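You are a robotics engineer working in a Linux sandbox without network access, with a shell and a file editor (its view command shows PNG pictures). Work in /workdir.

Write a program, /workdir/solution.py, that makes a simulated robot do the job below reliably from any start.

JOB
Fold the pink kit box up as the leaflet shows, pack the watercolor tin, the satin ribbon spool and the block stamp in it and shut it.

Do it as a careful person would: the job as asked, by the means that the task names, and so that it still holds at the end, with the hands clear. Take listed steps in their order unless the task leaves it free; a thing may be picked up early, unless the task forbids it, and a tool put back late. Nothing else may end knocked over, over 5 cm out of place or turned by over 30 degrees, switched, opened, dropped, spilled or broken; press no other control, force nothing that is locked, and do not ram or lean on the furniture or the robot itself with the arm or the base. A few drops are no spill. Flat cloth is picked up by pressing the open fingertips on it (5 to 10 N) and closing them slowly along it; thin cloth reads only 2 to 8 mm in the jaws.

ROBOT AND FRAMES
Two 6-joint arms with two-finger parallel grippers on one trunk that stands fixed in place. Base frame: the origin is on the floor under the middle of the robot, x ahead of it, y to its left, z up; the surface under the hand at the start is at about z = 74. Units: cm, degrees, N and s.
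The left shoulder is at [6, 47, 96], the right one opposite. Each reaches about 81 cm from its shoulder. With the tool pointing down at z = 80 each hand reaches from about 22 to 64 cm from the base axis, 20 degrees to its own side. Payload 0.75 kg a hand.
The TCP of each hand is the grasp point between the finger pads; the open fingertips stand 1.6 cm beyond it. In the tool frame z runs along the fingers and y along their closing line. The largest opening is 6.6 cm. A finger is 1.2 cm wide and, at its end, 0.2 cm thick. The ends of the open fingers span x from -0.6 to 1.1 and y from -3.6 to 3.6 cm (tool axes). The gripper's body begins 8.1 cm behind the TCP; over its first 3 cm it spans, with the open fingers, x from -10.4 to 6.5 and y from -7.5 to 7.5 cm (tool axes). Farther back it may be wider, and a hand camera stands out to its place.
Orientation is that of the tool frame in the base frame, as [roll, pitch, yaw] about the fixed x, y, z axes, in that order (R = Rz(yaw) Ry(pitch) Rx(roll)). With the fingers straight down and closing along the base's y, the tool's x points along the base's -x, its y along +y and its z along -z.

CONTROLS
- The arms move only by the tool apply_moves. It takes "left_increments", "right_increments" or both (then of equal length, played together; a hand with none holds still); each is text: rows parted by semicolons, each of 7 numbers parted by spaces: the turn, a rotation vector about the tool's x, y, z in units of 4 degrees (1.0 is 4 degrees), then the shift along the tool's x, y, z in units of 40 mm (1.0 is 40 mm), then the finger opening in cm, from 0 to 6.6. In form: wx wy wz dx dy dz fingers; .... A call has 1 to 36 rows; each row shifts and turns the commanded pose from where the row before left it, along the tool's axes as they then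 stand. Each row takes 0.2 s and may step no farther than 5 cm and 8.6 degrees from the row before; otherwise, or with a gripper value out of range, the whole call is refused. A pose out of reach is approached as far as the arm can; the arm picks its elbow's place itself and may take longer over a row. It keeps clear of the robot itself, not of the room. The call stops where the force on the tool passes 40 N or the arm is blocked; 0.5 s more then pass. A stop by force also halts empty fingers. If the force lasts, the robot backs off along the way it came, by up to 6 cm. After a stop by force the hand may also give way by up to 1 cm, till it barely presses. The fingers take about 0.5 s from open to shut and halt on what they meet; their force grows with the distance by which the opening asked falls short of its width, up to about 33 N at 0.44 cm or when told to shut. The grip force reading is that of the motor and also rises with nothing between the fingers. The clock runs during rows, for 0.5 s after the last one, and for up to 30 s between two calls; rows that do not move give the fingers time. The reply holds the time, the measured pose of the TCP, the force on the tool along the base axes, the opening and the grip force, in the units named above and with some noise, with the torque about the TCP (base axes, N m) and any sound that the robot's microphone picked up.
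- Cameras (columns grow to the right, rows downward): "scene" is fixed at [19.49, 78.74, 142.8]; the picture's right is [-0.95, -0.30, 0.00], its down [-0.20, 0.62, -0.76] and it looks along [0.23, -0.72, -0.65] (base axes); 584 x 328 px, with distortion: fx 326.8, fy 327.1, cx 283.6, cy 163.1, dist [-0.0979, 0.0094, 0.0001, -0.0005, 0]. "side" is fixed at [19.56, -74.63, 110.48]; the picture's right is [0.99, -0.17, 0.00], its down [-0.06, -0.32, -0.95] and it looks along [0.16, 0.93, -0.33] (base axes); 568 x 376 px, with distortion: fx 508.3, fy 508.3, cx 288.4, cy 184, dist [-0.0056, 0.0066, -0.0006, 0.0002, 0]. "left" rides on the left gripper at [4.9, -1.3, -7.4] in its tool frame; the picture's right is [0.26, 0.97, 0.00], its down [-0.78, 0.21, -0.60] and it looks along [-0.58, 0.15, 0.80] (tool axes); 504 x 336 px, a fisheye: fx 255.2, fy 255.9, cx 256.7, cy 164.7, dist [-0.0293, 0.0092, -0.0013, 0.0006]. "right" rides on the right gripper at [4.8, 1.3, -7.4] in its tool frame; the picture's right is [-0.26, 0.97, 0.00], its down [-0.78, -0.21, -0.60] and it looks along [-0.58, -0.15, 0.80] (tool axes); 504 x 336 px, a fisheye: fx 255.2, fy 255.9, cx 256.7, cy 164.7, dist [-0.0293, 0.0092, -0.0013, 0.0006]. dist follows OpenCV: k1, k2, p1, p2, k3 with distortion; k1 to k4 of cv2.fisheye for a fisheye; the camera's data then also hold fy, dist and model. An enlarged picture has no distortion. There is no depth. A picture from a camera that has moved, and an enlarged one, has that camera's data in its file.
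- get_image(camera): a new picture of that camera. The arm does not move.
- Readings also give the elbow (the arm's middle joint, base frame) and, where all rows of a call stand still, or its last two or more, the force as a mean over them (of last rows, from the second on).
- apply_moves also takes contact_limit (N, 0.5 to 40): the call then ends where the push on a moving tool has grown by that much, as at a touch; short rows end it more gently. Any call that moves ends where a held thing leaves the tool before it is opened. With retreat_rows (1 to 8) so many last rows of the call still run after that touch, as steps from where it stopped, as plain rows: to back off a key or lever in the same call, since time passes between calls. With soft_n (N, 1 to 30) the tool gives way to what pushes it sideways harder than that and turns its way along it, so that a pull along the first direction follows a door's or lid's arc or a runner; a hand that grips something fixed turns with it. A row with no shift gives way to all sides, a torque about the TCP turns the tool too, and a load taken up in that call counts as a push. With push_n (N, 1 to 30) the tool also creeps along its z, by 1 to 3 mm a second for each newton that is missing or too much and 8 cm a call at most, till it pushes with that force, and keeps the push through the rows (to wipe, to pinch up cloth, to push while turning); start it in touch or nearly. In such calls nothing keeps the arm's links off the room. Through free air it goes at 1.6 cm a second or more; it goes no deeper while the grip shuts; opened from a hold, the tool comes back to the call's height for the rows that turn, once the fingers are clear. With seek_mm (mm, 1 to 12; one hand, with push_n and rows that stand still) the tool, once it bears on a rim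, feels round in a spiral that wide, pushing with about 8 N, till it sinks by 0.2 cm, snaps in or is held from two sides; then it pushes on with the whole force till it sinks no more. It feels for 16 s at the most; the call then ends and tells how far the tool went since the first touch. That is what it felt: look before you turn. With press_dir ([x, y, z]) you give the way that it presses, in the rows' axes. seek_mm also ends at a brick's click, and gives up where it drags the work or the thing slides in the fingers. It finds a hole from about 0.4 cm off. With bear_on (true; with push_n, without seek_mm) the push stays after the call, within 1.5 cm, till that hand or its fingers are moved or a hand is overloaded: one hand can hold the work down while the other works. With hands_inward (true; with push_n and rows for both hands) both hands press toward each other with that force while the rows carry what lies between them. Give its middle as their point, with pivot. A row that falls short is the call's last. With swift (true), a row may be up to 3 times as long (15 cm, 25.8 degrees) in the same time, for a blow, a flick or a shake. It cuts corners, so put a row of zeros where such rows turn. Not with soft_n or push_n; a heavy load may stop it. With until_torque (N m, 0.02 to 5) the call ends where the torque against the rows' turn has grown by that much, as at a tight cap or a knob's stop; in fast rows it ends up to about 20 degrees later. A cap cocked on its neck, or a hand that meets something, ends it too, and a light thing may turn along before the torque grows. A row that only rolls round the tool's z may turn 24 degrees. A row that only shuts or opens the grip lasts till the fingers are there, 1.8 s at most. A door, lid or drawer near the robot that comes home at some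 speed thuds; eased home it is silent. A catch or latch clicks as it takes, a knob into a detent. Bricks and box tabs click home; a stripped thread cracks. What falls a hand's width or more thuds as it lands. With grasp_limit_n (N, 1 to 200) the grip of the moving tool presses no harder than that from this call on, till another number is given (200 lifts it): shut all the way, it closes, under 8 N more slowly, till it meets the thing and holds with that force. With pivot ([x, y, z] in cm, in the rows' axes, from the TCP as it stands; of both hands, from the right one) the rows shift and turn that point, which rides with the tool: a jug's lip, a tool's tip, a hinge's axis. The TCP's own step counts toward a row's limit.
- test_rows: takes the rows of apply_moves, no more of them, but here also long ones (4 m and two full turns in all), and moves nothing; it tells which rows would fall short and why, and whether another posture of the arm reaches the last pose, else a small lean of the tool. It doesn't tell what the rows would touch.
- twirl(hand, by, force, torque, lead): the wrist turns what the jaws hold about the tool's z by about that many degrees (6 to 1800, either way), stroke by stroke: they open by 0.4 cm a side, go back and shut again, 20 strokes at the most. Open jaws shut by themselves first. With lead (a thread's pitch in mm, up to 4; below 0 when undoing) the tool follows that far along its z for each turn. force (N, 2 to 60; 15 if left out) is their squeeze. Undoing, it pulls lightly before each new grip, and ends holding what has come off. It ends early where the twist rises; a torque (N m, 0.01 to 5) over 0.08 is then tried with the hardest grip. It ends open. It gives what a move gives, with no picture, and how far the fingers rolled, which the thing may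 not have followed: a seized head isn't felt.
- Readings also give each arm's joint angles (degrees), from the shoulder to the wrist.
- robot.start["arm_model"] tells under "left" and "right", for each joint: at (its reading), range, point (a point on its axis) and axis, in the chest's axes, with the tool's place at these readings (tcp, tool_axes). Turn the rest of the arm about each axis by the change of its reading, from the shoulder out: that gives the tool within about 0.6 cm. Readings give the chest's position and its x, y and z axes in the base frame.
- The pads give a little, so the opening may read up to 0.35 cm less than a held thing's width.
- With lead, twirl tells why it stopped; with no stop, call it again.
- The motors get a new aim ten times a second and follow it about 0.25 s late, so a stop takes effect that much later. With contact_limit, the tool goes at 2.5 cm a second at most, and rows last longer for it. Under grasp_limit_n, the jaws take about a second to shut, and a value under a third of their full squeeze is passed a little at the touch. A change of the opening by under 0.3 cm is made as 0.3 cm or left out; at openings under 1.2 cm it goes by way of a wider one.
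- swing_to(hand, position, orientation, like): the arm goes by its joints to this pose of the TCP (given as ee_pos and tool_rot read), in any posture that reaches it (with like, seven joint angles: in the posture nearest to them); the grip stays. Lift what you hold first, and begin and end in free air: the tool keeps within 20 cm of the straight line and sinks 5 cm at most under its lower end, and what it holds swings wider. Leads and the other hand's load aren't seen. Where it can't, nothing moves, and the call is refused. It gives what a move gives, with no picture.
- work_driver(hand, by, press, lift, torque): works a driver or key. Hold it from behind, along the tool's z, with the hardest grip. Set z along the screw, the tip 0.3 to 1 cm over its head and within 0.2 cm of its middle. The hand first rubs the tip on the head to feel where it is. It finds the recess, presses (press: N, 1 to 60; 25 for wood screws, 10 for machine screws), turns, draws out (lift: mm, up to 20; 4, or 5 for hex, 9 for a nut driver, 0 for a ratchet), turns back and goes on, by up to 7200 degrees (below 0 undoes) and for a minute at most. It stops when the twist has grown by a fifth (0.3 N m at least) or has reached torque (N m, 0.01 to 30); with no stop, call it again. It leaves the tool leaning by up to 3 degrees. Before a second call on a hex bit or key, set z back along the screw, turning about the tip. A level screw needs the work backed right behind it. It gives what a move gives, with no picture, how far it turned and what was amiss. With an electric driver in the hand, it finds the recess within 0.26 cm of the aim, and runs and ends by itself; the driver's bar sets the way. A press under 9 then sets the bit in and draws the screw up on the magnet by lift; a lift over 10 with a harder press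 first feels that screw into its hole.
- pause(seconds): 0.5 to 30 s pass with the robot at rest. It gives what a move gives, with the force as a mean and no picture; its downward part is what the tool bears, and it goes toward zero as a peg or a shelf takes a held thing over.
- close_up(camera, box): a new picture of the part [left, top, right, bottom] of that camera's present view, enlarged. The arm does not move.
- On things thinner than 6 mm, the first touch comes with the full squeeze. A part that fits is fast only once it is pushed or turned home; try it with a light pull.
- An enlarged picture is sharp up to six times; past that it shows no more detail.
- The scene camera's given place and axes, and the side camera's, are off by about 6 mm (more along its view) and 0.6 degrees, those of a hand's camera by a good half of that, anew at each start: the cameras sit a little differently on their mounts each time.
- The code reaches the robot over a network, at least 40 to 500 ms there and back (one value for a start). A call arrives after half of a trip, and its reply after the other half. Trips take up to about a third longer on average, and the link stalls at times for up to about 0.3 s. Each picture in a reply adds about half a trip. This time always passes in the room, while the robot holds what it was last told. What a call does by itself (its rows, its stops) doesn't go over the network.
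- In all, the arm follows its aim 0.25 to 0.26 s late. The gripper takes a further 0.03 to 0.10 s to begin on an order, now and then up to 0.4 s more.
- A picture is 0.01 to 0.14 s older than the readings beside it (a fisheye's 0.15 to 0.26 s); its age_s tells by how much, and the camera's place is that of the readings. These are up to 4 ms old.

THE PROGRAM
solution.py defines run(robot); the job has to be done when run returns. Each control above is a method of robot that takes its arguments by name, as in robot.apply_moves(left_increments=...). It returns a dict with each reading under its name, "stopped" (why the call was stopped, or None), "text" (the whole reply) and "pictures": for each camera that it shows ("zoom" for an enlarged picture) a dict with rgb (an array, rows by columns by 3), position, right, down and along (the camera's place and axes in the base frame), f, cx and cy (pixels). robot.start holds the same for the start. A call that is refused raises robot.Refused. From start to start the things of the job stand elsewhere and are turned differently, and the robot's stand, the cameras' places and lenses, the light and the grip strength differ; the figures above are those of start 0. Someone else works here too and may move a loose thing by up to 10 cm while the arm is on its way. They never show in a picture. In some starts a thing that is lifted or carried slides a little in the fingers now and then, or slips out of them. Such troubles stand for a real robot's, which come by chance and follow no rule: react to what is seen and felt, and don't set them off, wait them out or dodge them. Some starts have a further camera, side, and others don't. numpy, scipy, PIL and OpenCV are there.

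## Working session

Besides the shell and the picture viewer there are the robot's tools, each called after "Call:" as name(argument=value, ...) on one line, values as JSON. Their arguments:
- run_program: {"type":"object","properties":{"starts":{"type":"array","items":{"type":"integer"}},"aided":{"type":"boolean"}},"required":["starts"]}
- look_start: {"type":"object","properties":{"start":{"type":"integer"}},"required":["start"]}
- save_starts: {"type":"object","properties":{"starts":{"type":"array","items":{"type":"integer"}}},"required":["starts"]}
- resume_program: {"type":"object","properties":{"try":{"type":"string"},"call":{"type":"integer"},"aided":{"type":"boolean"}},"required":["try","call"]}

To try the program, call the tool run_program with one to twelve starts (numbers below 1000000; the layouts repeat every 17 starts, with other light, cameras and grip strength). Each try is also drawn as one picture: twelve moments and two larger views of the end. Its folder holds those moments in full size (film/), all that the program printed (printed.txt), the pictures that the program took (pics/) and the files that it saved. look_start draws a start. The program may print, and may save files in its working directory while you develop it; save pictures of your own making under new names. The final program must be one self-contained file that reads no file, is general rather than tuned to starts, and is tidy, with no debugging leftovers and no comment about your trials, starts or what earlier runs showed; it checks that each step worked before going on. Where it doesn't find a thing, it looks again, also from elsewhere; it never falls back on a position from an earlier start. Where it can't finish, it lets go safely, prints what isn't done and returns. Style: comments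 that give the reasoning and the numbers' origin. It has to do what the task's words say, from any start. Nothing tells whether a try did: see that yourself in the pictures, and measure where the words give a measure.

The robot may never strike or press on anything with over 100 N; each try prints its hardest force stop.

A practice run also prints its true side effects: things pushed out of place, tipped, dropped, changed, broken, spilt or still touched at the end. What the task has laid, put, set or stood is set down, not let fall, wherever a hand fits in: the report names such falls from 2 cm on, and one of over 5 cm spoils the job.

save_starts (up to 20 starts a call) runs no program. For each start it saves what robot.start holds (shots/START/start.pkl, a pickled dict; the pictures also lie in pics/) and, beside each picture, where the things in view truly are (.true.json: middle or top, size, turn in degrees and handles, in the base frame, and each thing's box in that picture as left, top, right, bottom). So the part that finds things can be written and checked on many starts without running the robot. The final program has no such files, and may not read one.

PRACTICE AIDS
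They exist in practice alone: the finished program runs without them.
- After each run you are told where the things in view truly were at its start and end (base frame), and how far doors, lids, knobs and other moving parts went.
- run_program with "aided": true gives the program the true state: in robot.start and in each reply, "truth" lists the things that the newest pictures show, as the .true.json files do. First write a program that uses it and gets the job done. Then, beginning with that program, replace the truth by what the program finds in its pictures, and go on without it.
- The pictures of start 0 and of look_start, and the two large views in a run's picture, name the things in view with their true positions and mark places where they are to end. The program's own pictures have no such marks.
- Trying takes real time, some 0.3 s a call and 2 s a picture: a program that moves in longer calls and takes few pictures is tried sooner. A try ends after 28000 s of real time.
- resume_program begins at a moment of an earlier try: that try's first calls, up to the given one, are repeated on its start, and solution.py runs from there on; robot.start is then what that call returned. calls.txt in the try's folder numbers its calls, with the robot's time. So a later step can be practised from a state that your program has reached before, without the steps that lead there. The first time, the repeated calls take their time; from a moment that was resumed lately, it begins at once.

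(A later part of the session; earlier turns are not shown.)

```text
truly, at the end (base frame, cm): pink kit box middle [39.5, -3.8, 74.1], turned 1.0 degrees; watercolor tin middle [36.8, -3.4, 75.1], turned 91.0 degrees; pink kit box inside top [39.5, -3.6, 74.3], turned 1.0 degrees; satin ribbon spool middle [42.4, -0.5, 75.1], turned 6.0 degrees; block stamp middle [42.4, -6.7, 75.1], turned 91.0 degrees; pink kit box wall top middle [39.7, -11.2, 80.5], turned to 88.0 degrees (shut 90.0, open 0.0); pink kit box left front ear middle [34.0, -11.3, 77.3], turned to 89.6 degrees (shut 90.0, open 0.0); pink kit box front wall middle [39.7, -11.5, 77.3], turned to 89.6 degrees (shut 90.0, open 0.0); pink kit box lid flap middle [39.6, -10.3, 77.8], turned to 88.1 degrees (shut 90.0, open 0.0); pink kit box inner wall middle [39.6, -10.8, 77.4], turned to 91.4 degrees (shut 90.0, open 0.0); pink kit box right front ear middle [45.3, -11.0, 77.2], turned to 89.6 degrees (shut 90.0, open 0.0); pink kit box lid middle [39.5, -3.1, 80.5], turned to 91.8 degrees (shut 90.0, open 0.0); pink kit box left lid wing middle [31.5, -3.6, 78.1], turned to 94.8 degrees (shut 90.0, open 0.0); pink kit box left side middle [30.9, -4.0, 77.3], turned to 90.2 degrees (shut 90.0, open 0.0); pink kit box right lid wing middle [47.5, -3.3, 78.1], turned to 95.1 degrees (shut 90.0, open 0.0); pink kit box right side middle [48.1, -3.6, 77.3], turned to 91.1 degrees (shut 90.0, open 0.0)
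truly, parts that move: pink kit box left side turns from 90 (shut) to 0 (open) degrees: -0 at the start, -0.1 to 159.4 on the way, 90.2 at the end; pink kit box left front ear turns from 90 (shut) to 0 (open) degrees: -0 at the start, -72.7 to 151.1 on the way, 89.6 at the end; pink kit box front wall turns from 90 (shut) to 0 (open) degrees: -0 at the start, -0.1 to 90.4 on the way, 89.6 at the end; pink kit box left back ear turns from 90 (shut) to 0 (open) degrees: 0 at the start, -72.7 to 154.7 on the way, 89.5 at the end; pink kit box inner wall turns from 90 (shut) to 0 (open) degrees: -0 at the start, -0 to 109.7 on the way, 91.4 at the end; pink kit box wall top turns from 90 (shut) to 0 (open) degrees: -0 at the start, -0 to 97.1 on the way, 88 at the end; pink kit box back wall turns from 90 (shut) to 0 (open) degrees: -0 at the start, -1.9 to 90.4 on the way, 88 at the end; pink kit box right side turns from 90 (shut) to 0 (open) degrees: -0 at the start, -0 to 160.6 on the way, 91.1 at the end
The box is packed and shut.

start 318: the program ran to its end; ended at 894 s after 433 calls; force stops 0; side effects: none; picture: runs/103_start318/film.png
truly, at the start (base frame, cm): pink kit box middle [39.3, 3.6, 74.1], turned 22.0 degrees; watercolor tin middle [32.8, -27.0, 74.8], turned -84.0 degrees; pink kit box inside top [39.2, 3.8, 74.3], turned 22.0 degrees; satin ribbon spool middle [48.8, -31.2, 74.8], turned -88.0 degrees; block stamp middle [56.1, -22.3, 74.8], turned -140.0 degrees; pink kit box back wall middle [35.1, 13.6, 74.1], turned to -0.0 degrees (shut 90.0, open 0.0); pink kit box left back ear middle [24.4, 8.6, 74.1], turned to 0.0 degrees (shut 90.0, open 0.0); pink kit box left side middle [28.3, -0.9, 74.1], turned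 to -0.0 degrees (shut 90.0, open 0.0); pink kit box right back ear middle [46.3, 17.6, 74.1], turned to 0.0 degrees (shut 90.0, open 0.0); pink kit box right side middle [50.2, 8.1, 74.1], turned to -0.0 degrees (shut 90.0, open 0.0); pink kit box lid middle [31.2, 23.1, 74.1], turned to -0.0 degrees (shut 90.0, open 0.0); pink kit box front wall middle [43.4, -6.4, 74.1], turned to -0.0 degrees (shut 90.0, open 0.0); pink kit box left lid wing middle [21.3, 19.4, 74.1], turned to 0.0 degrees (shut 90.0, open 0.0); pink kit box left front ear middle [32.3, -10.4, 74.1], turned to -0.0 degrees (shut 90.0, open 0.0); pink kit box inner wall middle [46.0, -12.8, 74.1], turned to -0.0 degrees (shut 90.0, open 0.0); pink kit box wall top middle [44.7, -9.6, 74.1], turned to -0.0 degrees (shut 90.0, open 0.0)
truly, at the end (base frame, cm): pink kit box middle [39.2, -3.3, 74.1], turned 0.0 degrees; watercolor tin middle [36.2, -3.1, 75.1], turned -90.0 degrees; pink kit box inside top [39.2, -3.1, 74.3], turned 0.0 degrees; satin ribbon spool middle [42.1, 0.3, 75.1], turned -18.0 degrees; block stamp middle [42.1, -6.0, 75.1], turned -90.0 degrees; pink kit box wall top middle [39.2, -10.6, 80.5], turned to 84.9 degrees (shut 90.0, open 0.0); pink kit box left front ear middle [33.5, -10.7, 77.3], turned to 89.6 degrees (shut 90.0, open 0.0); pink kit box front wall middle [39.2, -11.0, 77.3], turned to 89.6 degrees (shut 90.0, open 0.0); pink kit box inner wall middle [39.2, -10.2, 77.4], turned to 94.4 degrees (shut 90.0, open 0.0); pink kit box lid flap middle [39.2, -9.8, 77.6], turned to 87.5 degrees (shut 90.0, open 0.0); pink kit box right front ear middle [44.9, -10.6, 77.3], turned to 89.6 degrees (shut 90.0, open 0.0); pink kit box lid middle [39.1, -2.6, 80.4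], turned to 92.4 degrees (shut 90.0, open 0.0); pink kit box left lid wing middle [31.2, -2.9, 78.0], turned to 96.5 degrees (shut 90.0, open 0.0); pink kit box left side middle [30.5, -3.3, 77.3], turned to 90.1 degrees (shut 90.0, open 0.0); pink kit box right lid wing middle [47.1, -2.9, 78.0], turned to 96.6 degrees (shut 90.0, open 0.0); pink kit box left back ear middle [33.4, 4.0, 77.3], turned to 89.5 degrees (shut 90.0, open 0.0)
truly, parts that move: pink kit box back wall turns from 90 (shut) to 0 (open) degrees: -0 at the start, -1.9 to 90.4 on the way, 88 at the end; pink kit box left back ear turns from 90 (shut) to 0 (open) degrees: 0 at the start, -74 to 153.5 on the way, 89.5 at the end; pink kit box left side turns from 90 (shut) to 0 (open) degrees: -0 at the start, -0 to 159.9 on the way, 90.1 at the end; pink kit box right back ear turns from 90 (shut) to 0 (open) degrees: 0 at the start, -76.6 to 152.8 on the way, 89.5 at the end; pink kit box right side turns from 90 (shut) to 0 (open) degrees: -0 at the start, -0 to 160.7 on the way, 90 at the end; pink kit box lid turns from 90 (shut) to 0 (open) degrees: -0 at the start, -2.6 to 92.4 on the way, 92.4 at the end; pink kit box front wall turns from 90 (shut) to 0 (open) degrees: -0 at the start, -0.1 to 90.6 on the way, 89.6 at the end; pink kit box left lid wing turns from 90 (shut) to 0 (open) degrees: 0 at the start, 0 to 163.4 on the way, 96.5 at the end
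The box is packed and shut.

start 319: the program ran to its end; ended at 1141 s after 526 calls; force stops 1, the hardest at 40 N; side effects: none; picture: runs/103_start319/film.png
truly, at the start (base frame, cm): pink kit box middle [44.8, 33.3, 74.1], turned 11.0 degrees; watercolor tin middle [46.3, 6.8, 74.8], turned -20.0 degrees; pink kit box inside top [44.8, 33.4, 74.3], turned 11.0 degrees; satin ribbon spool middle [40.3, -7.1, 74.8], turned 91.0 degrees; block stamp middle [64.2, 12.3, 74.8], turned -129.0 degrees; pink kit box left back ear middle [31.4, 41.2, 74.1], turned to 0.0 degrees (shut 90.0, open 0.0); pink kit box left side middle [33.2, 31.1, 74.1], turned to -0.0 degrees (shut 90.0, open 0.0); pink kit box left front ear middle [35.2, 21.0, 74.1], turned to -0.0 degrees (shut 90.0, open 0.0); pink kit box back wall middle [42.8, 43.9, 74.1], turned to -0.0 degrees (shut 90.0, open 0.0); pink kit box inner wall middle [48.1, 15.8, 74.1], turned to -0.0 degrees (shut 90.0, open 0.0); pink kit box left lid wing middle [30.5, 52.4, 74.1], turned to 0.0 degrees (shut 90.0, open 0.0); pink kit box wall top middle [47.5, 19.2, 74.1], turned to -0.0 degrees (shut 90.0, open 0.0); pink kit box lid middle [40.9, 54.0, 74.1], turned to 0.0 degrees (shut 90.0, open 0.0); pink kit box front wall middle [46.9, 22.6, 74.1], turned to -0.0 degrees (shut 90.0, open 0.0); pink kit box right back ear middle [54.5, 45.5, 74.1], turned to 0.0 degrees (shut 90.0, open 0.0); pink kit box right side middle [56.5, 35.5, 74.1], turned to -0.0 degrees (shut 90.0, open 0.0)
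truly, at the end (base frame, cm): pink kit box middle [39.1, -3.6, 74.1], turned 0.0 degrees; watercolor tin middle [36.6, -3.4, 75.1], turned -91.0 degrees; pink kit box inside top [39.1, -3.4, 74.3], turned 0.0 degrees; satin ribbon spool middle [42.1, -0.3, 75.1], turned 131.0 degrees; block stamp middle [42.2, -6.3, 75.1], turned -90.0 degrees; pink kit box wall top middle [39.1, -11.0, 80.5], turned to 83.0 degrees (shut 90.0, open 0.0); pink kit box left front ear middle [33.4, -10.9, 77.3], turned to 89.6 degrees (shut 90.0, open 0.0); pink kit box front wall middle [39.1, -11.3, 77.3], turned to 89.6 degrees (shut 90.0, open 0.0); pink kit box inner wall middle [39.1, -10.6, 77.4], turned to 96.3 degrees (shut 90.0, open 0.0); pink kit box lid flap middle [39.1, -10.2, 77.2], turned to 86.9 degrees (shut 90.0, open 0.0); pink kit box right front ear middle [44.8, -10.9, 77.3], turned to 89.6 degrees (shut 90.0, open 0.0); pink kit box lid middle [39.1, -3.0, 80.2], turned to 93.1 degrees (shut 90.0, open 0.0); pink kit box left lid wing middle [31.1, -3.3, 77.8], turned to 96.2 degrees (shut 90.0, open 0.0); pink kit box left side middle [30.4, -3.6, 77.3], turned to 89.9 degrees (shut 90.0, open 0.0); pink kit box right lid wing middle [46.8, -3.3, 77.8], turned to 101.1 degrees (shut 90.0, open 0.0); pink kit box right side middle [47.8, -3.6, 77.3], turned to 89.5 degrees (shut 90.0, open 0.0)
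truly, parts that move: pink kit box left back ear turns from 90 (shut) to 0 (open) degrees: 0 at the start, -75.4 to 148.6 on the way, 89.6 at the end; pink kit box left side turns from 90 (shut) to 0 (open) degrees: -0 at the start, -0 to 160.3 on the way, 89.9 at the end; pink kit box left front ear turns from 90 (shut) to 0 (open) degrees: -0 at the start, -75.4 to 152.1 on the way, 89.6 at the end; pink kit box back wall turns from 90 (shut) to 0 (open) degrees: -0 at the start, -1.9 to 90.4 on the way, 89.1 at the end; pink kit box inner wall turns from 90 (shut) to 0 (open) degrees: -0 at the start, -0 to 110.4 on the way, 96.3 at the end; pink kit box left lid wing turns from 90 (shut) to 0 (open) degrees: 0 at the start, 0 to 162.5 on the way, 96.2 at the end; pink kit box wall top turns from 90 (shut) to 0 (open) degrees: -0 at the start, -0 to 97 on the way, 83 at the end; pink kit box lid turns from 90 (shut) to 0 (open) degrees: 0 at the start, -1 to 93.1 on the way, 93.1 at the end
Trouble: a move was stopped: stopped in row 21 (right hand): the force on the tool passed its limit at 40 N (the readings are from after the stop); the commanded pose is now the measured one
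The box is packed and shut.

start 320: the program ran to its end; ended at 1013 s after 482 calls; force stops 0; side effects: none; picture: runs/103_start320/film.png
truly, at the start (base frame, cm): pink kit box middle [45.7, 19.5, 74.1], turned 28.0 degrees; watercolor tin middle [50.4, -6.1, 74.8], turned 8.0 degrees; pink kit box inside top [45.6, 19.7, 74.3], turned 28.0 degrees; satin ribbon spool middle [57.2, -21.7, 74.8], turned 5.0 degrees; block stamp middle [42.4, -22.1, 74.8], turned -166.0 degrees; pink kit box left front ear middle [40.2, 4.9, 74.1], turned to -0.0 degrees (shut 90.0, open 0.0); pink kit box left back ear middle [30.4, 22.9, 74.1], turned to 0.0 degrees (shut 90.0, open 0.0); pink kit box left side middle [35.3, 13.9, 74.1], turned to -0.0 degrees (shut 90.0, open 0.0); pink kit box back wall middle [40.5, 29.0, 74.1], turned to -0.0 degrees (shut 90.0, open 0.0); pink kit box left lid wing middle [26.1, 33.4, 74.1], turned to 0.0 degrees (shut 90.0, open 0.0); pink kit box inner wall middle [54.1, 3.9, 74.1], turned to -0.0 degrees (shut 90.0, open 0.0); pink kit box wall top middle [52.5, 6.9, 74.1], turned to -0.0 degrees (shut 90.0, open 0.0); pink kit box lid middle [35.6, 38.1, 74.1], turned to -0.0 degrees (shut 90.0, open 0.0); pink kit box front wall middle [50.8, 10.0, 74.1], turned to -0.0 degrees (shut 90.0, open 0.0); pink kit box right back ear middle [51.2, 34.2, 74.1], turned to 0.0 degrees (shut 90.0, open 0.0); pink kit box right side middle [56.1, 25.1, 74.1], turned to -0.0 degrees (shut 90.0, open 0.0)
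truly, at the end (base frame, cm): pink kit box middle [39.7, -3.8, 74.1], turned 1.0 degrees; watercolor tin middle [36.9, -3.7, 75.1], turned 91.0 degrees; pink kit box inside top [39.7, -3.6, 74.3], turned 1.0 degrees; satin ribbon spool middle [42.6, -0.4, 75.1], turned 76.0 degrees; block stamp middle [42.7, -6.5, 75.1], turned -89.0 degrees; pink kit box wall top middle [39.8, -11.1, 80.5], turned to 86.7 degrees (shut 90.0, open 0.0); pink kit box left front ear middle [34.2, -11.3, 77.3], turned to 89.6 degrees (shut 90.0, open 0.0); pink kit box front wall middle [39.8, -11.5, 77.3], turned to 89.6 degrees (shut 90.0, open 0.0); pink kit box lid flap middle [39.8, -10.3, 77.7], turned to 87.8 degrees (shut 90.0, open 0.0); pink kit box inner wall middle [39.8, -10.8, 77.4], turned to 92.6 degrees (shut 90.0, open 0.0); pink kit box right front ear middle [45.5, -11.0, 77.2], turned to 89.6 degrees (shut 90.0, open 0.0); pink kit box lid middle [39.6, -3.1, 80.4], turned to 92.1 degrees (shut 90.0, open 0.0); pink kit box left lid wing middle [31.7, -3.6, 78.1], turned to 96.1 degrees (shut 90.0, open 0.0); pink kit box left side middle [31.1, -4.0, 77.3], turned to 90.9 degrees (shut 90.0, open 0.0); pink kit box right lid wing middle [47.5, -3.3, 78.1], turned to 99.2 degrees (shut 90.0, open 0.0); pink kit box right side middle [48.3, -3.6, 77.3], turned to 91.0 degrees (shut 90.0, open 0.0)
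truly, parts that move: pink kit box left front ear turns from 90 (shut) to 0 (open) degrees: -0 at the start, -75.5 to 152.4 on the way, 89.6 at the end; pink kit box left back ear turns from 90 (shut) to 0 (open) degrees: 0 at the start, -74.1 to 151.7 on the way, 89.5 at the end; pink kit box left side turns from 90 (shut) to 0 (open) degrees: -0 at the start, -0.1 to 160.3 on the way, 90.9 at the end; pink kit box back wall turns from 90 (shut) to 0 (open) degrees: -0 at the start, -1.9 to 90.4 on the way, 88 at the end; pink kit box left lid wing turns from 90 (shut) to 0 (open) degrees: 0 at the start, 0 to 162.8 on the way, 96.1 at the end; pink kit box inner wall turns from 90 (shut) to 0 (open) degrees: -0 at the start, -0 to 109.6 on the way, 92.6 at the end; pink kit box wall top turns from 90 (shut) to 0 (open) degrees: -0 at the start, -0 to 97.1 on the way, 86.7 at the end; pink kit box lid turns from 90 (shut) to 0 (open) degrees: -0 at the start, -1.1 to 92.1 on the way, 92.1 at the end
The box is packed and shut.

start 321: the program ran to its end; ended at 1253 s after 550 calls; force stops 0; side effects: none; picture: runs/103_start321/film.png
truly, at the start (base frame, cm): pink kit box middle [46.7, 5.1, 74.1], turned -16.0 degrees; watercolor tin middle [39.4, -32.2, 74.8], turned -132.0 degrees; pink kit box inside top [46.7, 5.3, 74.3], turned -16.0 degrees; satin ribbon spool middle [33.2, -20.2, 74.8], turned 98.0 degrees; block stamp middle [57.3, -24.4, 74.8], turned 31.0 degrees; pink kit box left side middle [35.3, 8.4, 74.1], turned to -0.0 degrees (shut 90.0, open 0.0); pink kit box left back ear middle [38.2, 18.3, 74.1], turned to 0.0 degrees (shut 90.0, open 0.0); pink kit box left front ear middle [32.5, -1.4, 74.1], turned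 to -0.0 degrees (shut 90.0, open 0.0); pink kit box back wall middle [49.7, 15.5, 74.1], turned to -0.0 degrees (shut 90.0, open 0.0); pink kit box front wall middle [43.6, -5.3, 74.1], turned to -0.0 degrees (shut 90.0, open 0.0); pink kit box wall top middle [42.6, -8.6, 74.1], turned to -0.0 degrees (shut 90.0, open 0.0); pink kit box left lid wing middle [42.5, 28.7, 74.1], turned to 0.0 degrees (shut 90.0, open 0.0); pink kit box inner wall middle [41.7, -11.9, 74.1], turned to -0.0 degrees (shut 90.0, open 0.0); pink kit box lid middle [52.6, 25.4, 74.1], turned to 0.0 degrees (shut 90.0, open 0.0); pink kit box right side middle [58.0, 1.8, 74.1], turned to -0.0 degrees (shut 90.0, open 0.0); pink kit box right back ear middle [60.9, 11.7, 74.1], turned to 0.0 degrees (shut 90.0, open 0.0)
truly, at the end (base frame, cm): pink kit box middle [39.4, -3.5, 74.1], turned 0.0 degrees; watercolor tin middle [36.8, -3.4, 75.1], turned -90.0 degrees; pink kit box inside top [39.4, -3.3, 74.3], turned 0.0 degrees; satin ribbon spool middle [42.2, -0.4, 75.1], turned 138.0 degrees; block stamp middle [42.4, -6.5, 75.1], turned 91.0 degrees; pink kit box wall top middle [39.4, -10.9, 80.5], turned to 83.8 degrees (shut 90.0, open 0.0); pink kit box left front ear middle [33.8, -10.9, 77.2], turned to 89.6 degrees (shut 90.0, open 0.0); pink kit box front wall middle [39.4, -11.2, 77.3], turned to 89.6 degrees (shut 90.0, open 0.0); pink kit box inner wall middle [39.4, -10.5, 77.4], turned to 95.5 degrees (shut 90.0, open 0.0); pink kit box lid flap middle [39.4, -10.0, 77.6], turned to 87.4 degrees (shut 90.0, open 0.0); pink kit box right front ear middle [45.1, -10.8, 77.3], turned to 89.6 degrees (shut 90.0, open 0.0); pink kit box lid middle [39.4, -2.8, 80.4], turned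 to 92.5 degrees (shut 90.0, open 0.0); pink kit box left lid wing middle [31.4, -3.2, 78.0], turned to 96.4 degrees (shut 90.0, open 0.0); pink kit box left side middle [30.8, -3.6, 77.3], turned to 91.2 degrees (shut 90.0, open 0.0); pink kit box right lid wing middle [47.2, -3.1, 78.0], turned to 99.4 degrees (shut 90.0, open 0.0); pink kit box right side middle [48.0, -3.4, 77.3], turned to 90.5 degrees (shut 90.0, open 0.0)
truly, parts that move: pink kit box left side turns from 90 (shut) to 0 (open) degrees: -0 at the start, -0 to 160.4 on the way, 91.2 at the end; pink kit box left back ear turns from 90 (shut) to 0 (open) degrees: 0 at the start, -75.1 to 154.3 on the way, 89.5 at the end; pink kit box left front ear turns from 90 (shut) to 0 (open) degrees: -0 at the start, -75.9 to 153.7 on the way, 89.6 at the end; pink kit box back wall turns from 90 (shut) to 0 (open) degrees: -0 at the start, -1.9 to 90.4 on the way, 88 at the end; pink kit box front wall turns from 90 (shut) to 0 (open) degrees: -0 at the start, -0.1 to 90.4 on the way, 89.6 at the end; pink kit box wall top turns from 90 (shut) to 0 (open) degrees: -0 at the start, -0.1 to 97.2 on the way, 83.8 at the end; pink kit box left lid wing turns from 90 (shut) to 0 (open) degrees: 0 at the start, 0 to 163 on the way, 96.4 at the end; pink kit box inner wall turns from 90 (shut) to 0 (open) degrees: -0 at the start, -0 to 110.4 on the way, 95.5 at the end
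Trouble: the fold sideR does not stay
Trouble: the fold backearL does not stay
The box is packed and shut.

start 322: the program ran to its end; ended at 911 s after 429 calls; force stops 0; side effects: none; picture: runs/103_start322/film.png
truly, at the start (base frame, cm): pink kit box middle [42.6, 11.2, 74.1], turned 21.0 degrees; watercolor tin middle [67.1, -13.6, 74.8], turned -52.0 degrees; pink kit box inside top [42.5, 11.4, 74.3], turned 21.0 degrees; satin ribbon spool middle [62.8, -27.3, 74.8], turned -5.0 degrees; block stamp middle [51.7, -21.3, 74.8], turned 140.0 degrees; pink kit box left side middle [31.6, 7.0, 74.1], turned to -0.0 degrees (shut 90.0, open 0.0); pink kit box left back ear middle [27.9, 16.6, 74.1], turned to 0.0 degrees (shut 90.0, open 0.0); pink kit box back wall middle [38.7, 21.3, 74.1], turned to -0.0 degrees (shut 90.0, open 0.0); pink kit box left front ear middle [35.3, -2.6, 74.1], turned to -0.0 degrees (shut 90.0, open 0.0); pink kit box front wall middle [46.5, 1.1, 74.1], turned to -0.0 degrees (shut 90.0, open 0.0); pink kit box left lid wing middle [25.0, 27.5, 74.1], turned to 0.0 degrees (shut 90.0, open 0.0); pink kit box wall top middle [47.7, -2.1, 74.1], turned to -0.0 degrees (shut 90.0, open 0.0); pink kit box lid middle [35.0, 30.9, 74.1], turned to -0.0 degrees (shut 90.0, open 0.0); pink kit box right side middle [53.6, 15.5, 74.1], turned to -0.0 degrees (shut 90.0, open 0.0); pink kit box right back ear middle [49.9, 25.0, 74.1], turned to 0.0 degrees (shut 90.0, open 0.0); pink kit box inner wall middle [49.0, -5.4, 74.1], turned to -0.0 degrees (shut 90.0, open 0.0)
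truly, at the end (base frame, cm): pink kit box middle [39.3, -3.4, 74.1], turned 1.0 degrees; watercolor tin middle [36.7, -3.5, 75.1], turned 91.0 degrees; pink kit box inside top [39.3, -3.3, 74.3], turned 1.0 degrees; satin ribbon spool middle [42.2, 0.2, 75.1], turned 65.0 degrees; block stamp middle [42.4, -6.1, 75.1], turned -89.0 degrees; pink kit box wall top middle [39.4, -10.8, 80.5], turned to 90.2 degrees (shut 90.0, open 0.0); pink kit box left front ear middle [33.7, -10.8, 77.3], turned to 89.6 degrees (shut 90.0, open 0.0); pink kit box front wall middle [39.4, -11.1, 77.3], turned to 89.6 degrees (shut 90.0, open 0.0); pink kit box inner wall middle [39.4, -10.4, 77.3], turned to 89.2 degrees (shut 90.0, open 0.0); pink kit box lid flap middle [39.4, -9.9, 77.1], turned to 85.6 degrees (shut 90.0, open 0.0); pink kit box right front ear middle [45.1, -10.7, 77.3], turned to 89.6 degrees (shut 90.0, open 0.0); pink kit box lid middle [39.3, -2.7, 80.1], turned to 94.3 degrees (shut 90.0, open 0.0); pink kit box left lid wing middle [31.4, -3.0, 77.8], turned to 96.3 degrees (shut 90.0, open 0.0); pink kit box left side middle [30.7, -3.5, 77.3], turned to 90.5 degrees (shut 90.0, open 0.0); pink kit box right lid wing middle [47.2, -2.9, 77.8], turned to 98.9 degrees (shut 90.0, open 0.0); pink kit box right side middle [48.0, -3.3, 77.3], turned to 89.7 degrees (shut 90.0, open 0.0)
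truly, parts that move: pink kit box left side turns from 90 (shut) to 0 (open) degrees: -0 at the start, -0.1 to 160.2 on the way, 90.5 at the end; pink kit box left back ear turns from 90 (shut) to 0 (open) degrees: 0 at the start, -73.3 to 151.2 on the way, 89.5 at the end; pink kit box back wall turns from 90 (shut) to 0 (open) degrees: -0 at the start, -1.9 to 90.4 on the way, 88.2 at the end; pink kit box left front ear turns from 90 (shut) to 0 (open) degrees: -0 at the start, -75.2 to 151.5 on the way, 89.6 at the end; pink kit box front wall turns from 90 (shut) to 0 (open) degrees: -0 at the start, -0.1 to 90.4 on the way, 89.6 at the end; pink kit box left lid wing turns from 90 (shut) to 0 (open) degrees: 0 at the start, 0 to 162.9 on the way, 96.3 at the end; pink kit box wall top turns from 90 (shut) to 0 (open) degrees: -0 at the start, -0 to 96.9 on the way, 90.2 at the end; pink kit box lid turns from 90 (shut) to 0 (open) degrees: -0 at the start, -1.6 to 94.3 on the way, 94.3 at the end
The box is packed and shut.

start 325: the program ran to its end; ended at 1136 s after 511 calls; force stops 0; side effects: none; picture: runs/103_start325/film.png
truly, at the start (base frame, cm): pink kit box middle [40.9, 20.8, 74.1], turned 12.0 degrees; watercolor tin middle [52.5, -16.2, 74.8], turned -168.0 degrees; pink kit box inside top [40.9, 21.0, 74.3], turned 12.0 degrees; satin ribbon spool middle [45.8, -6.5, 74.8], turned 116.0 degrees; block stamp middle [63.5, 11.0, 74.8], turned -95.0 degrees; pink kit box back wall middle [38.8, 31.4, 74.1], turned to -0.0 degrees (shut 90.0, open 0.0); pink kit box lid middle [36.7, 41.5, 74.1], turned to -0.0 degrees (shut 90.0, open 0.0); pink kit box right back ear middle [50.4, 33.2, 74.1], turned to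 0.0 degrees (shut 90.0, open 0.0); pink kit box left back ear middle [27.3, 28.5, 74.1], turned to 0.0 degrees (shut 90.0, open 0.0); pink kit box right lid wing middle [47.0, 44.0, 74.1], turned to 0.0 degrees (shut 90.0, open 0.0); pink kit box left lid wing middle [26.3, 39.7, 74.1], turned to 0.0 degrees (shut 90.0, open 0.0); pink kit box inner wall middle [44.5, 3.4, 74.1], turned to -0.0 degrees (shut 90.0, open 0.0); pink kit box right side middle [52.5, 23.2, 74.1], turned to -0.0 degrees (shut 90.0, open 0.0); pink kit box left side middle [29.3, 18.4, 74.1], turned to -0.0 degrees (shut 90.0, open 0.0); pink kit box left front ear middle [31.4, 8.4, 74.1], turned to -0.0 degrees (shut 90.0, open 0.0); pink kit box wall top middle [43.8, 6.8, 74.1], turned to -0.0 degrees (shut 90.0, open 0.0)
truly, at the end (base frame, cm): pink kit box middle [39.6, -3.8, 74.1], turned 1.0 degrees; watercolor tin middle [37.0, -3.6, 75.1], turned -88.0 degrees; pink kit box inside top [39.6, -3.6, 74.3], turned 1.0 degrees; satin ribbon spool middle [42.5, -0.1, 75.1], turned -173.0 degrees; block stamp middle [42.8, -6.2, 75.1], turned -89.0 degrees; pink kit box wall top middle [39.7, -11.1, 80.5], turned to 84.0 degrees (shut 90.0, open 0.0); pink kit box left front ear middle [34.1, -11.2, 77.2], turned to 89.6 degrees (shut 90.0, open 0.0); pink kit box front wall middle [39.7, -11.5, 77.3], turned to 89.6 degrees (shut 90.0, open 0.0); pink kit box inner wall middle [39.7, -10.7, 77.4], turned to 95.3 degrees (shut 90.0, open 0.0); pink kit box lid flap middle [39.7, -10.3, 77.6], turned to 87.4 degrees (shut 90.0, open 0.0); pink kit box right front ear middle [45.4, -11.0, 77.3], turned to 89.6 degrees (shut 90.0, open 0.0); pink kit box lid middle [39.6, -3.1, 80.4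], turned to 92.5 degrees (shut 90.0, open 0.0); pink kit box left lid wing middle [31.6, -3.5, 78.0], turned to 95.7 degrees (shut 90.0, open 0.0); pink kit box left side middle [31.0, -3.9, 77.3], turned to 91.2 degrees (shut 90.0, open 0.0); pink kit box right lid wing middle [47.5, -3.3, 78.0], turned to 98.1 degrees (shut 90.0, open 0.0); pink kit box right side middle [48.2, -3.6, 77.3], turned to 90.7 degrees (shut 90.0, open 0.0)
truly, parts that move: pink kit box back wall turns from 90 (shut) to 0 (open) degrees: -0 at the start, -1.9 to 90.4 on the way, 88 at the end; pink kit box lid turns from 90 (shut) to 0 (open) degrees: -0 at the start, -2 to 92.5 on the way, 92.5 at the end; pink kit box right back ear turns from 90 (shut) to 0 (open) degrees: 0 at the start, -76.1 to 153.9 on the way, 89.5 at the end; pink kit box left back ear turns from 90 (shut) to 0 (open) degrees: 0 at the start, -75.1 to 154.3 on the way, 89.5 at the end; pink kit box right lid wing turns from 90 (shut) to 0 (open) degrees: 0 at the start, 0 to 166.6 on the way, 98.1 at the end; pink kit box left lid wing turns from 90 (shut) to 0 (open) degrees: 0 at the start, 0 to 163.2 on the way, 95.7 at the end; pink kit box inner wall turns from 90 (shut) to 0 (open) degrees: -0 at the start, -0.2 to 110.4 on the way, 95.3 at the end; pink kit box right side turns from 90 (shut) to 0 (open) degrees: -0 at the start, -0 to 160.8 on the way, 90.7 at the end
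The box is packed and shut.
```

```bash
cd /workdir; cmp solution.py keep/final_d.py && echo "solution.py = final_d"; grep -nE "open\(|pickle|truth|imwrite|imread|np\.load|self\.note|TRUTH|DRY|start [0-9]|run [0-9]|trial" solution.py; grep -n "^import\|^from\|print(" solution.py; sed -n 1,30p solution.py; ls runs/103_start319/film | tail -5
```

```text
solution.py = final_d
13:import copy
14:import math
15:import re
16:from collections import Counter
17:from itertools import product
19:import numpy as np
20:import cv2
21:from scipy.spatial.transform import Rotation
22:from scipy.optimize import least_squares
23:from scipy.ndimage import map_coordinates
788:def top_print(name, step):
810:def match_print(name, view, pose, centre, radius, yaws, step):
817:    template = telling(cv2.GaussianBlur(top_print(name, step), (0, 0), blur / step))
845:    for _, rough in match_print(name, view, pose, foot + up, radius, [0] if name == SPOOL else range(0, 360, 10), 0.2):
849:            found += match_print(name, view, pose, rough[:3, 3] + up, 0.3, yaws, 0.07)[:1]
1008:def footprint(name, pose):
1124:            print("Trouble:", why)
1697:    u, v, _ = np.vstack([apply(inv(box), footprint(name, pose)) for box in boxes]).T
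1714:        u, v, _ = apply(inv(self.track.box), footprint(name, self.things[name])).T
1784:            print("The %s is put back: %s" % (name, why))
1798:            swept = np.vstack([footprint(name, shifted(pose, s * shift)) for s in (0.3, 0.6, 1)])
1820:            points = footprint(name, pose)
2168:    print("Not done: " + "; ".join(what for what, _ in steps) if steps else "The box is packed and shut.")
"""Folds the pink kit box up, packs the tin, the spool and the stamp into it, and shuts it.

The arms are soft and their readings are off by millimetres, while the board is 3 mm thick. So a
model of the blank is fitted to every picture, and one filter learns from that both where the box
is, with each of its folds, and how the hands and cameras truly sit. All moves are planned in the
box's frame. A crease springs back by two fifths, so each panel is folded well past where it is to
stay. After each move the fold is measured, and the move is made again if it has not stayed.

Classes, each built on the one before: Bot (moves and pictures), Watcher (finding and measuring),
Folder (one method for each kind of fold), Packer (the three things) and Job (order and checks).
Units are cm, degrees and N.
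"""
import copy
import math
import re
from collections import Counter
from itertools import product

import numpy as np
import cv2
from scipy.spatial.transform import Rotation
from scipy.optimize import least_squares
from scipy.ndimage import map_coordinates


# ---------------------------------------------------------------- geometry (cm, degrees)

def vec(*x):
    return np.array(x, float)

07_472s.png
08_595s.png
09_833s.png
10_976s.png
11_1141s.png
```

View /workdir/runs/103_start319/film.png

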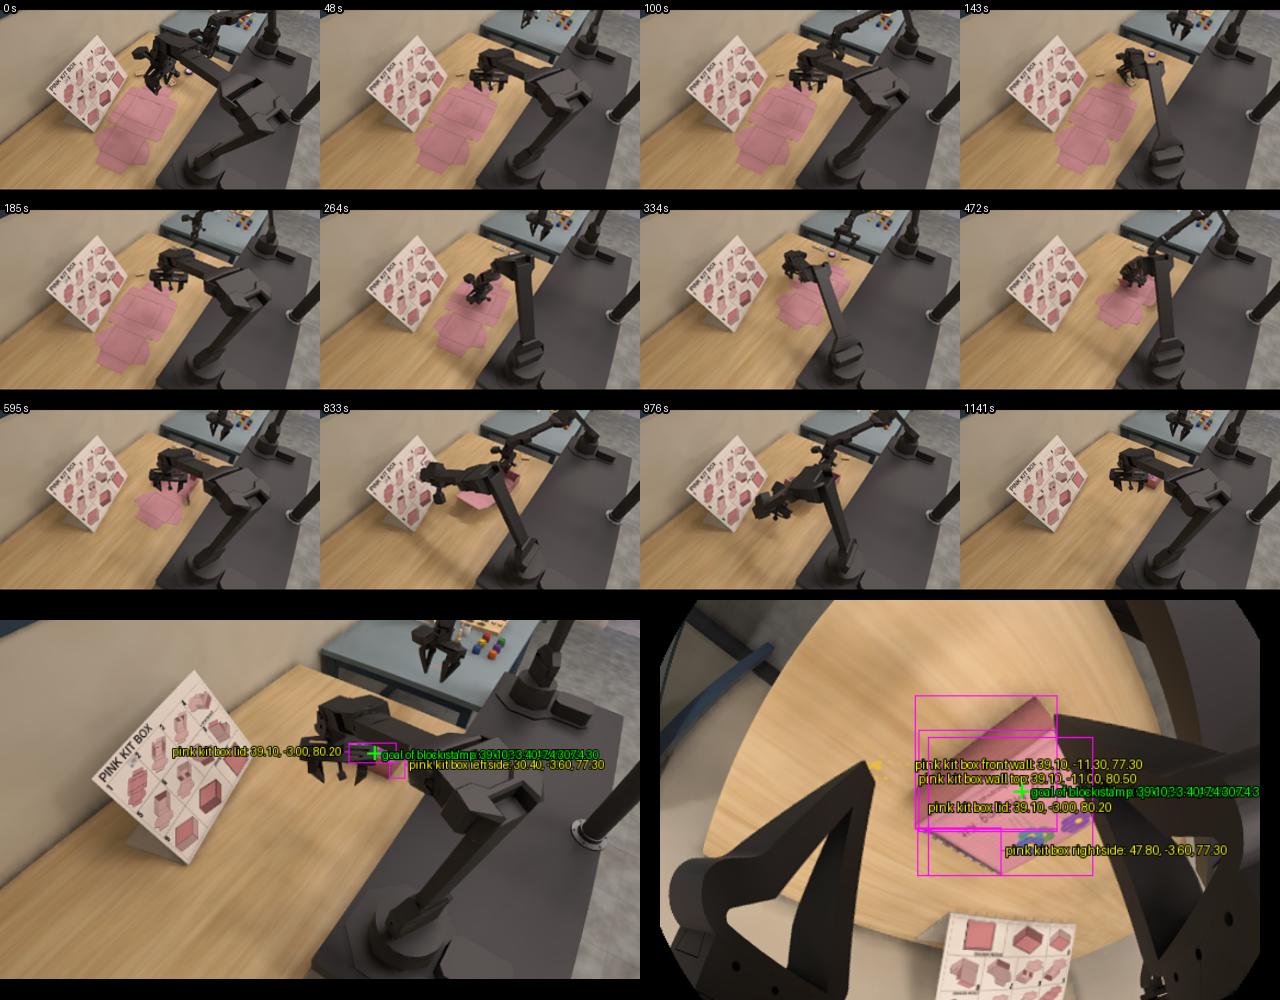

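View /workdir/runs/103_start321/film.png

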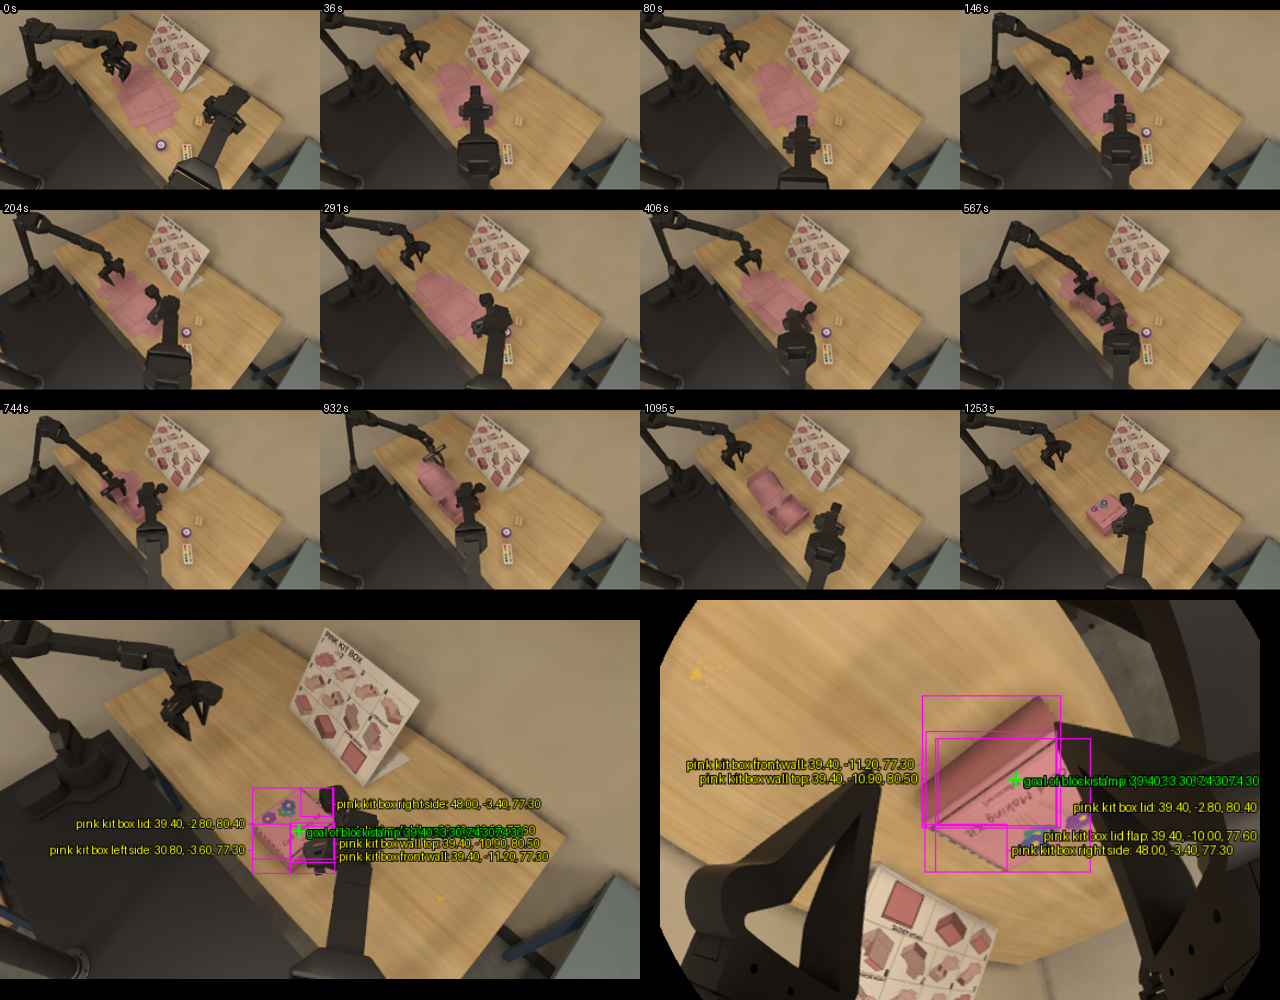

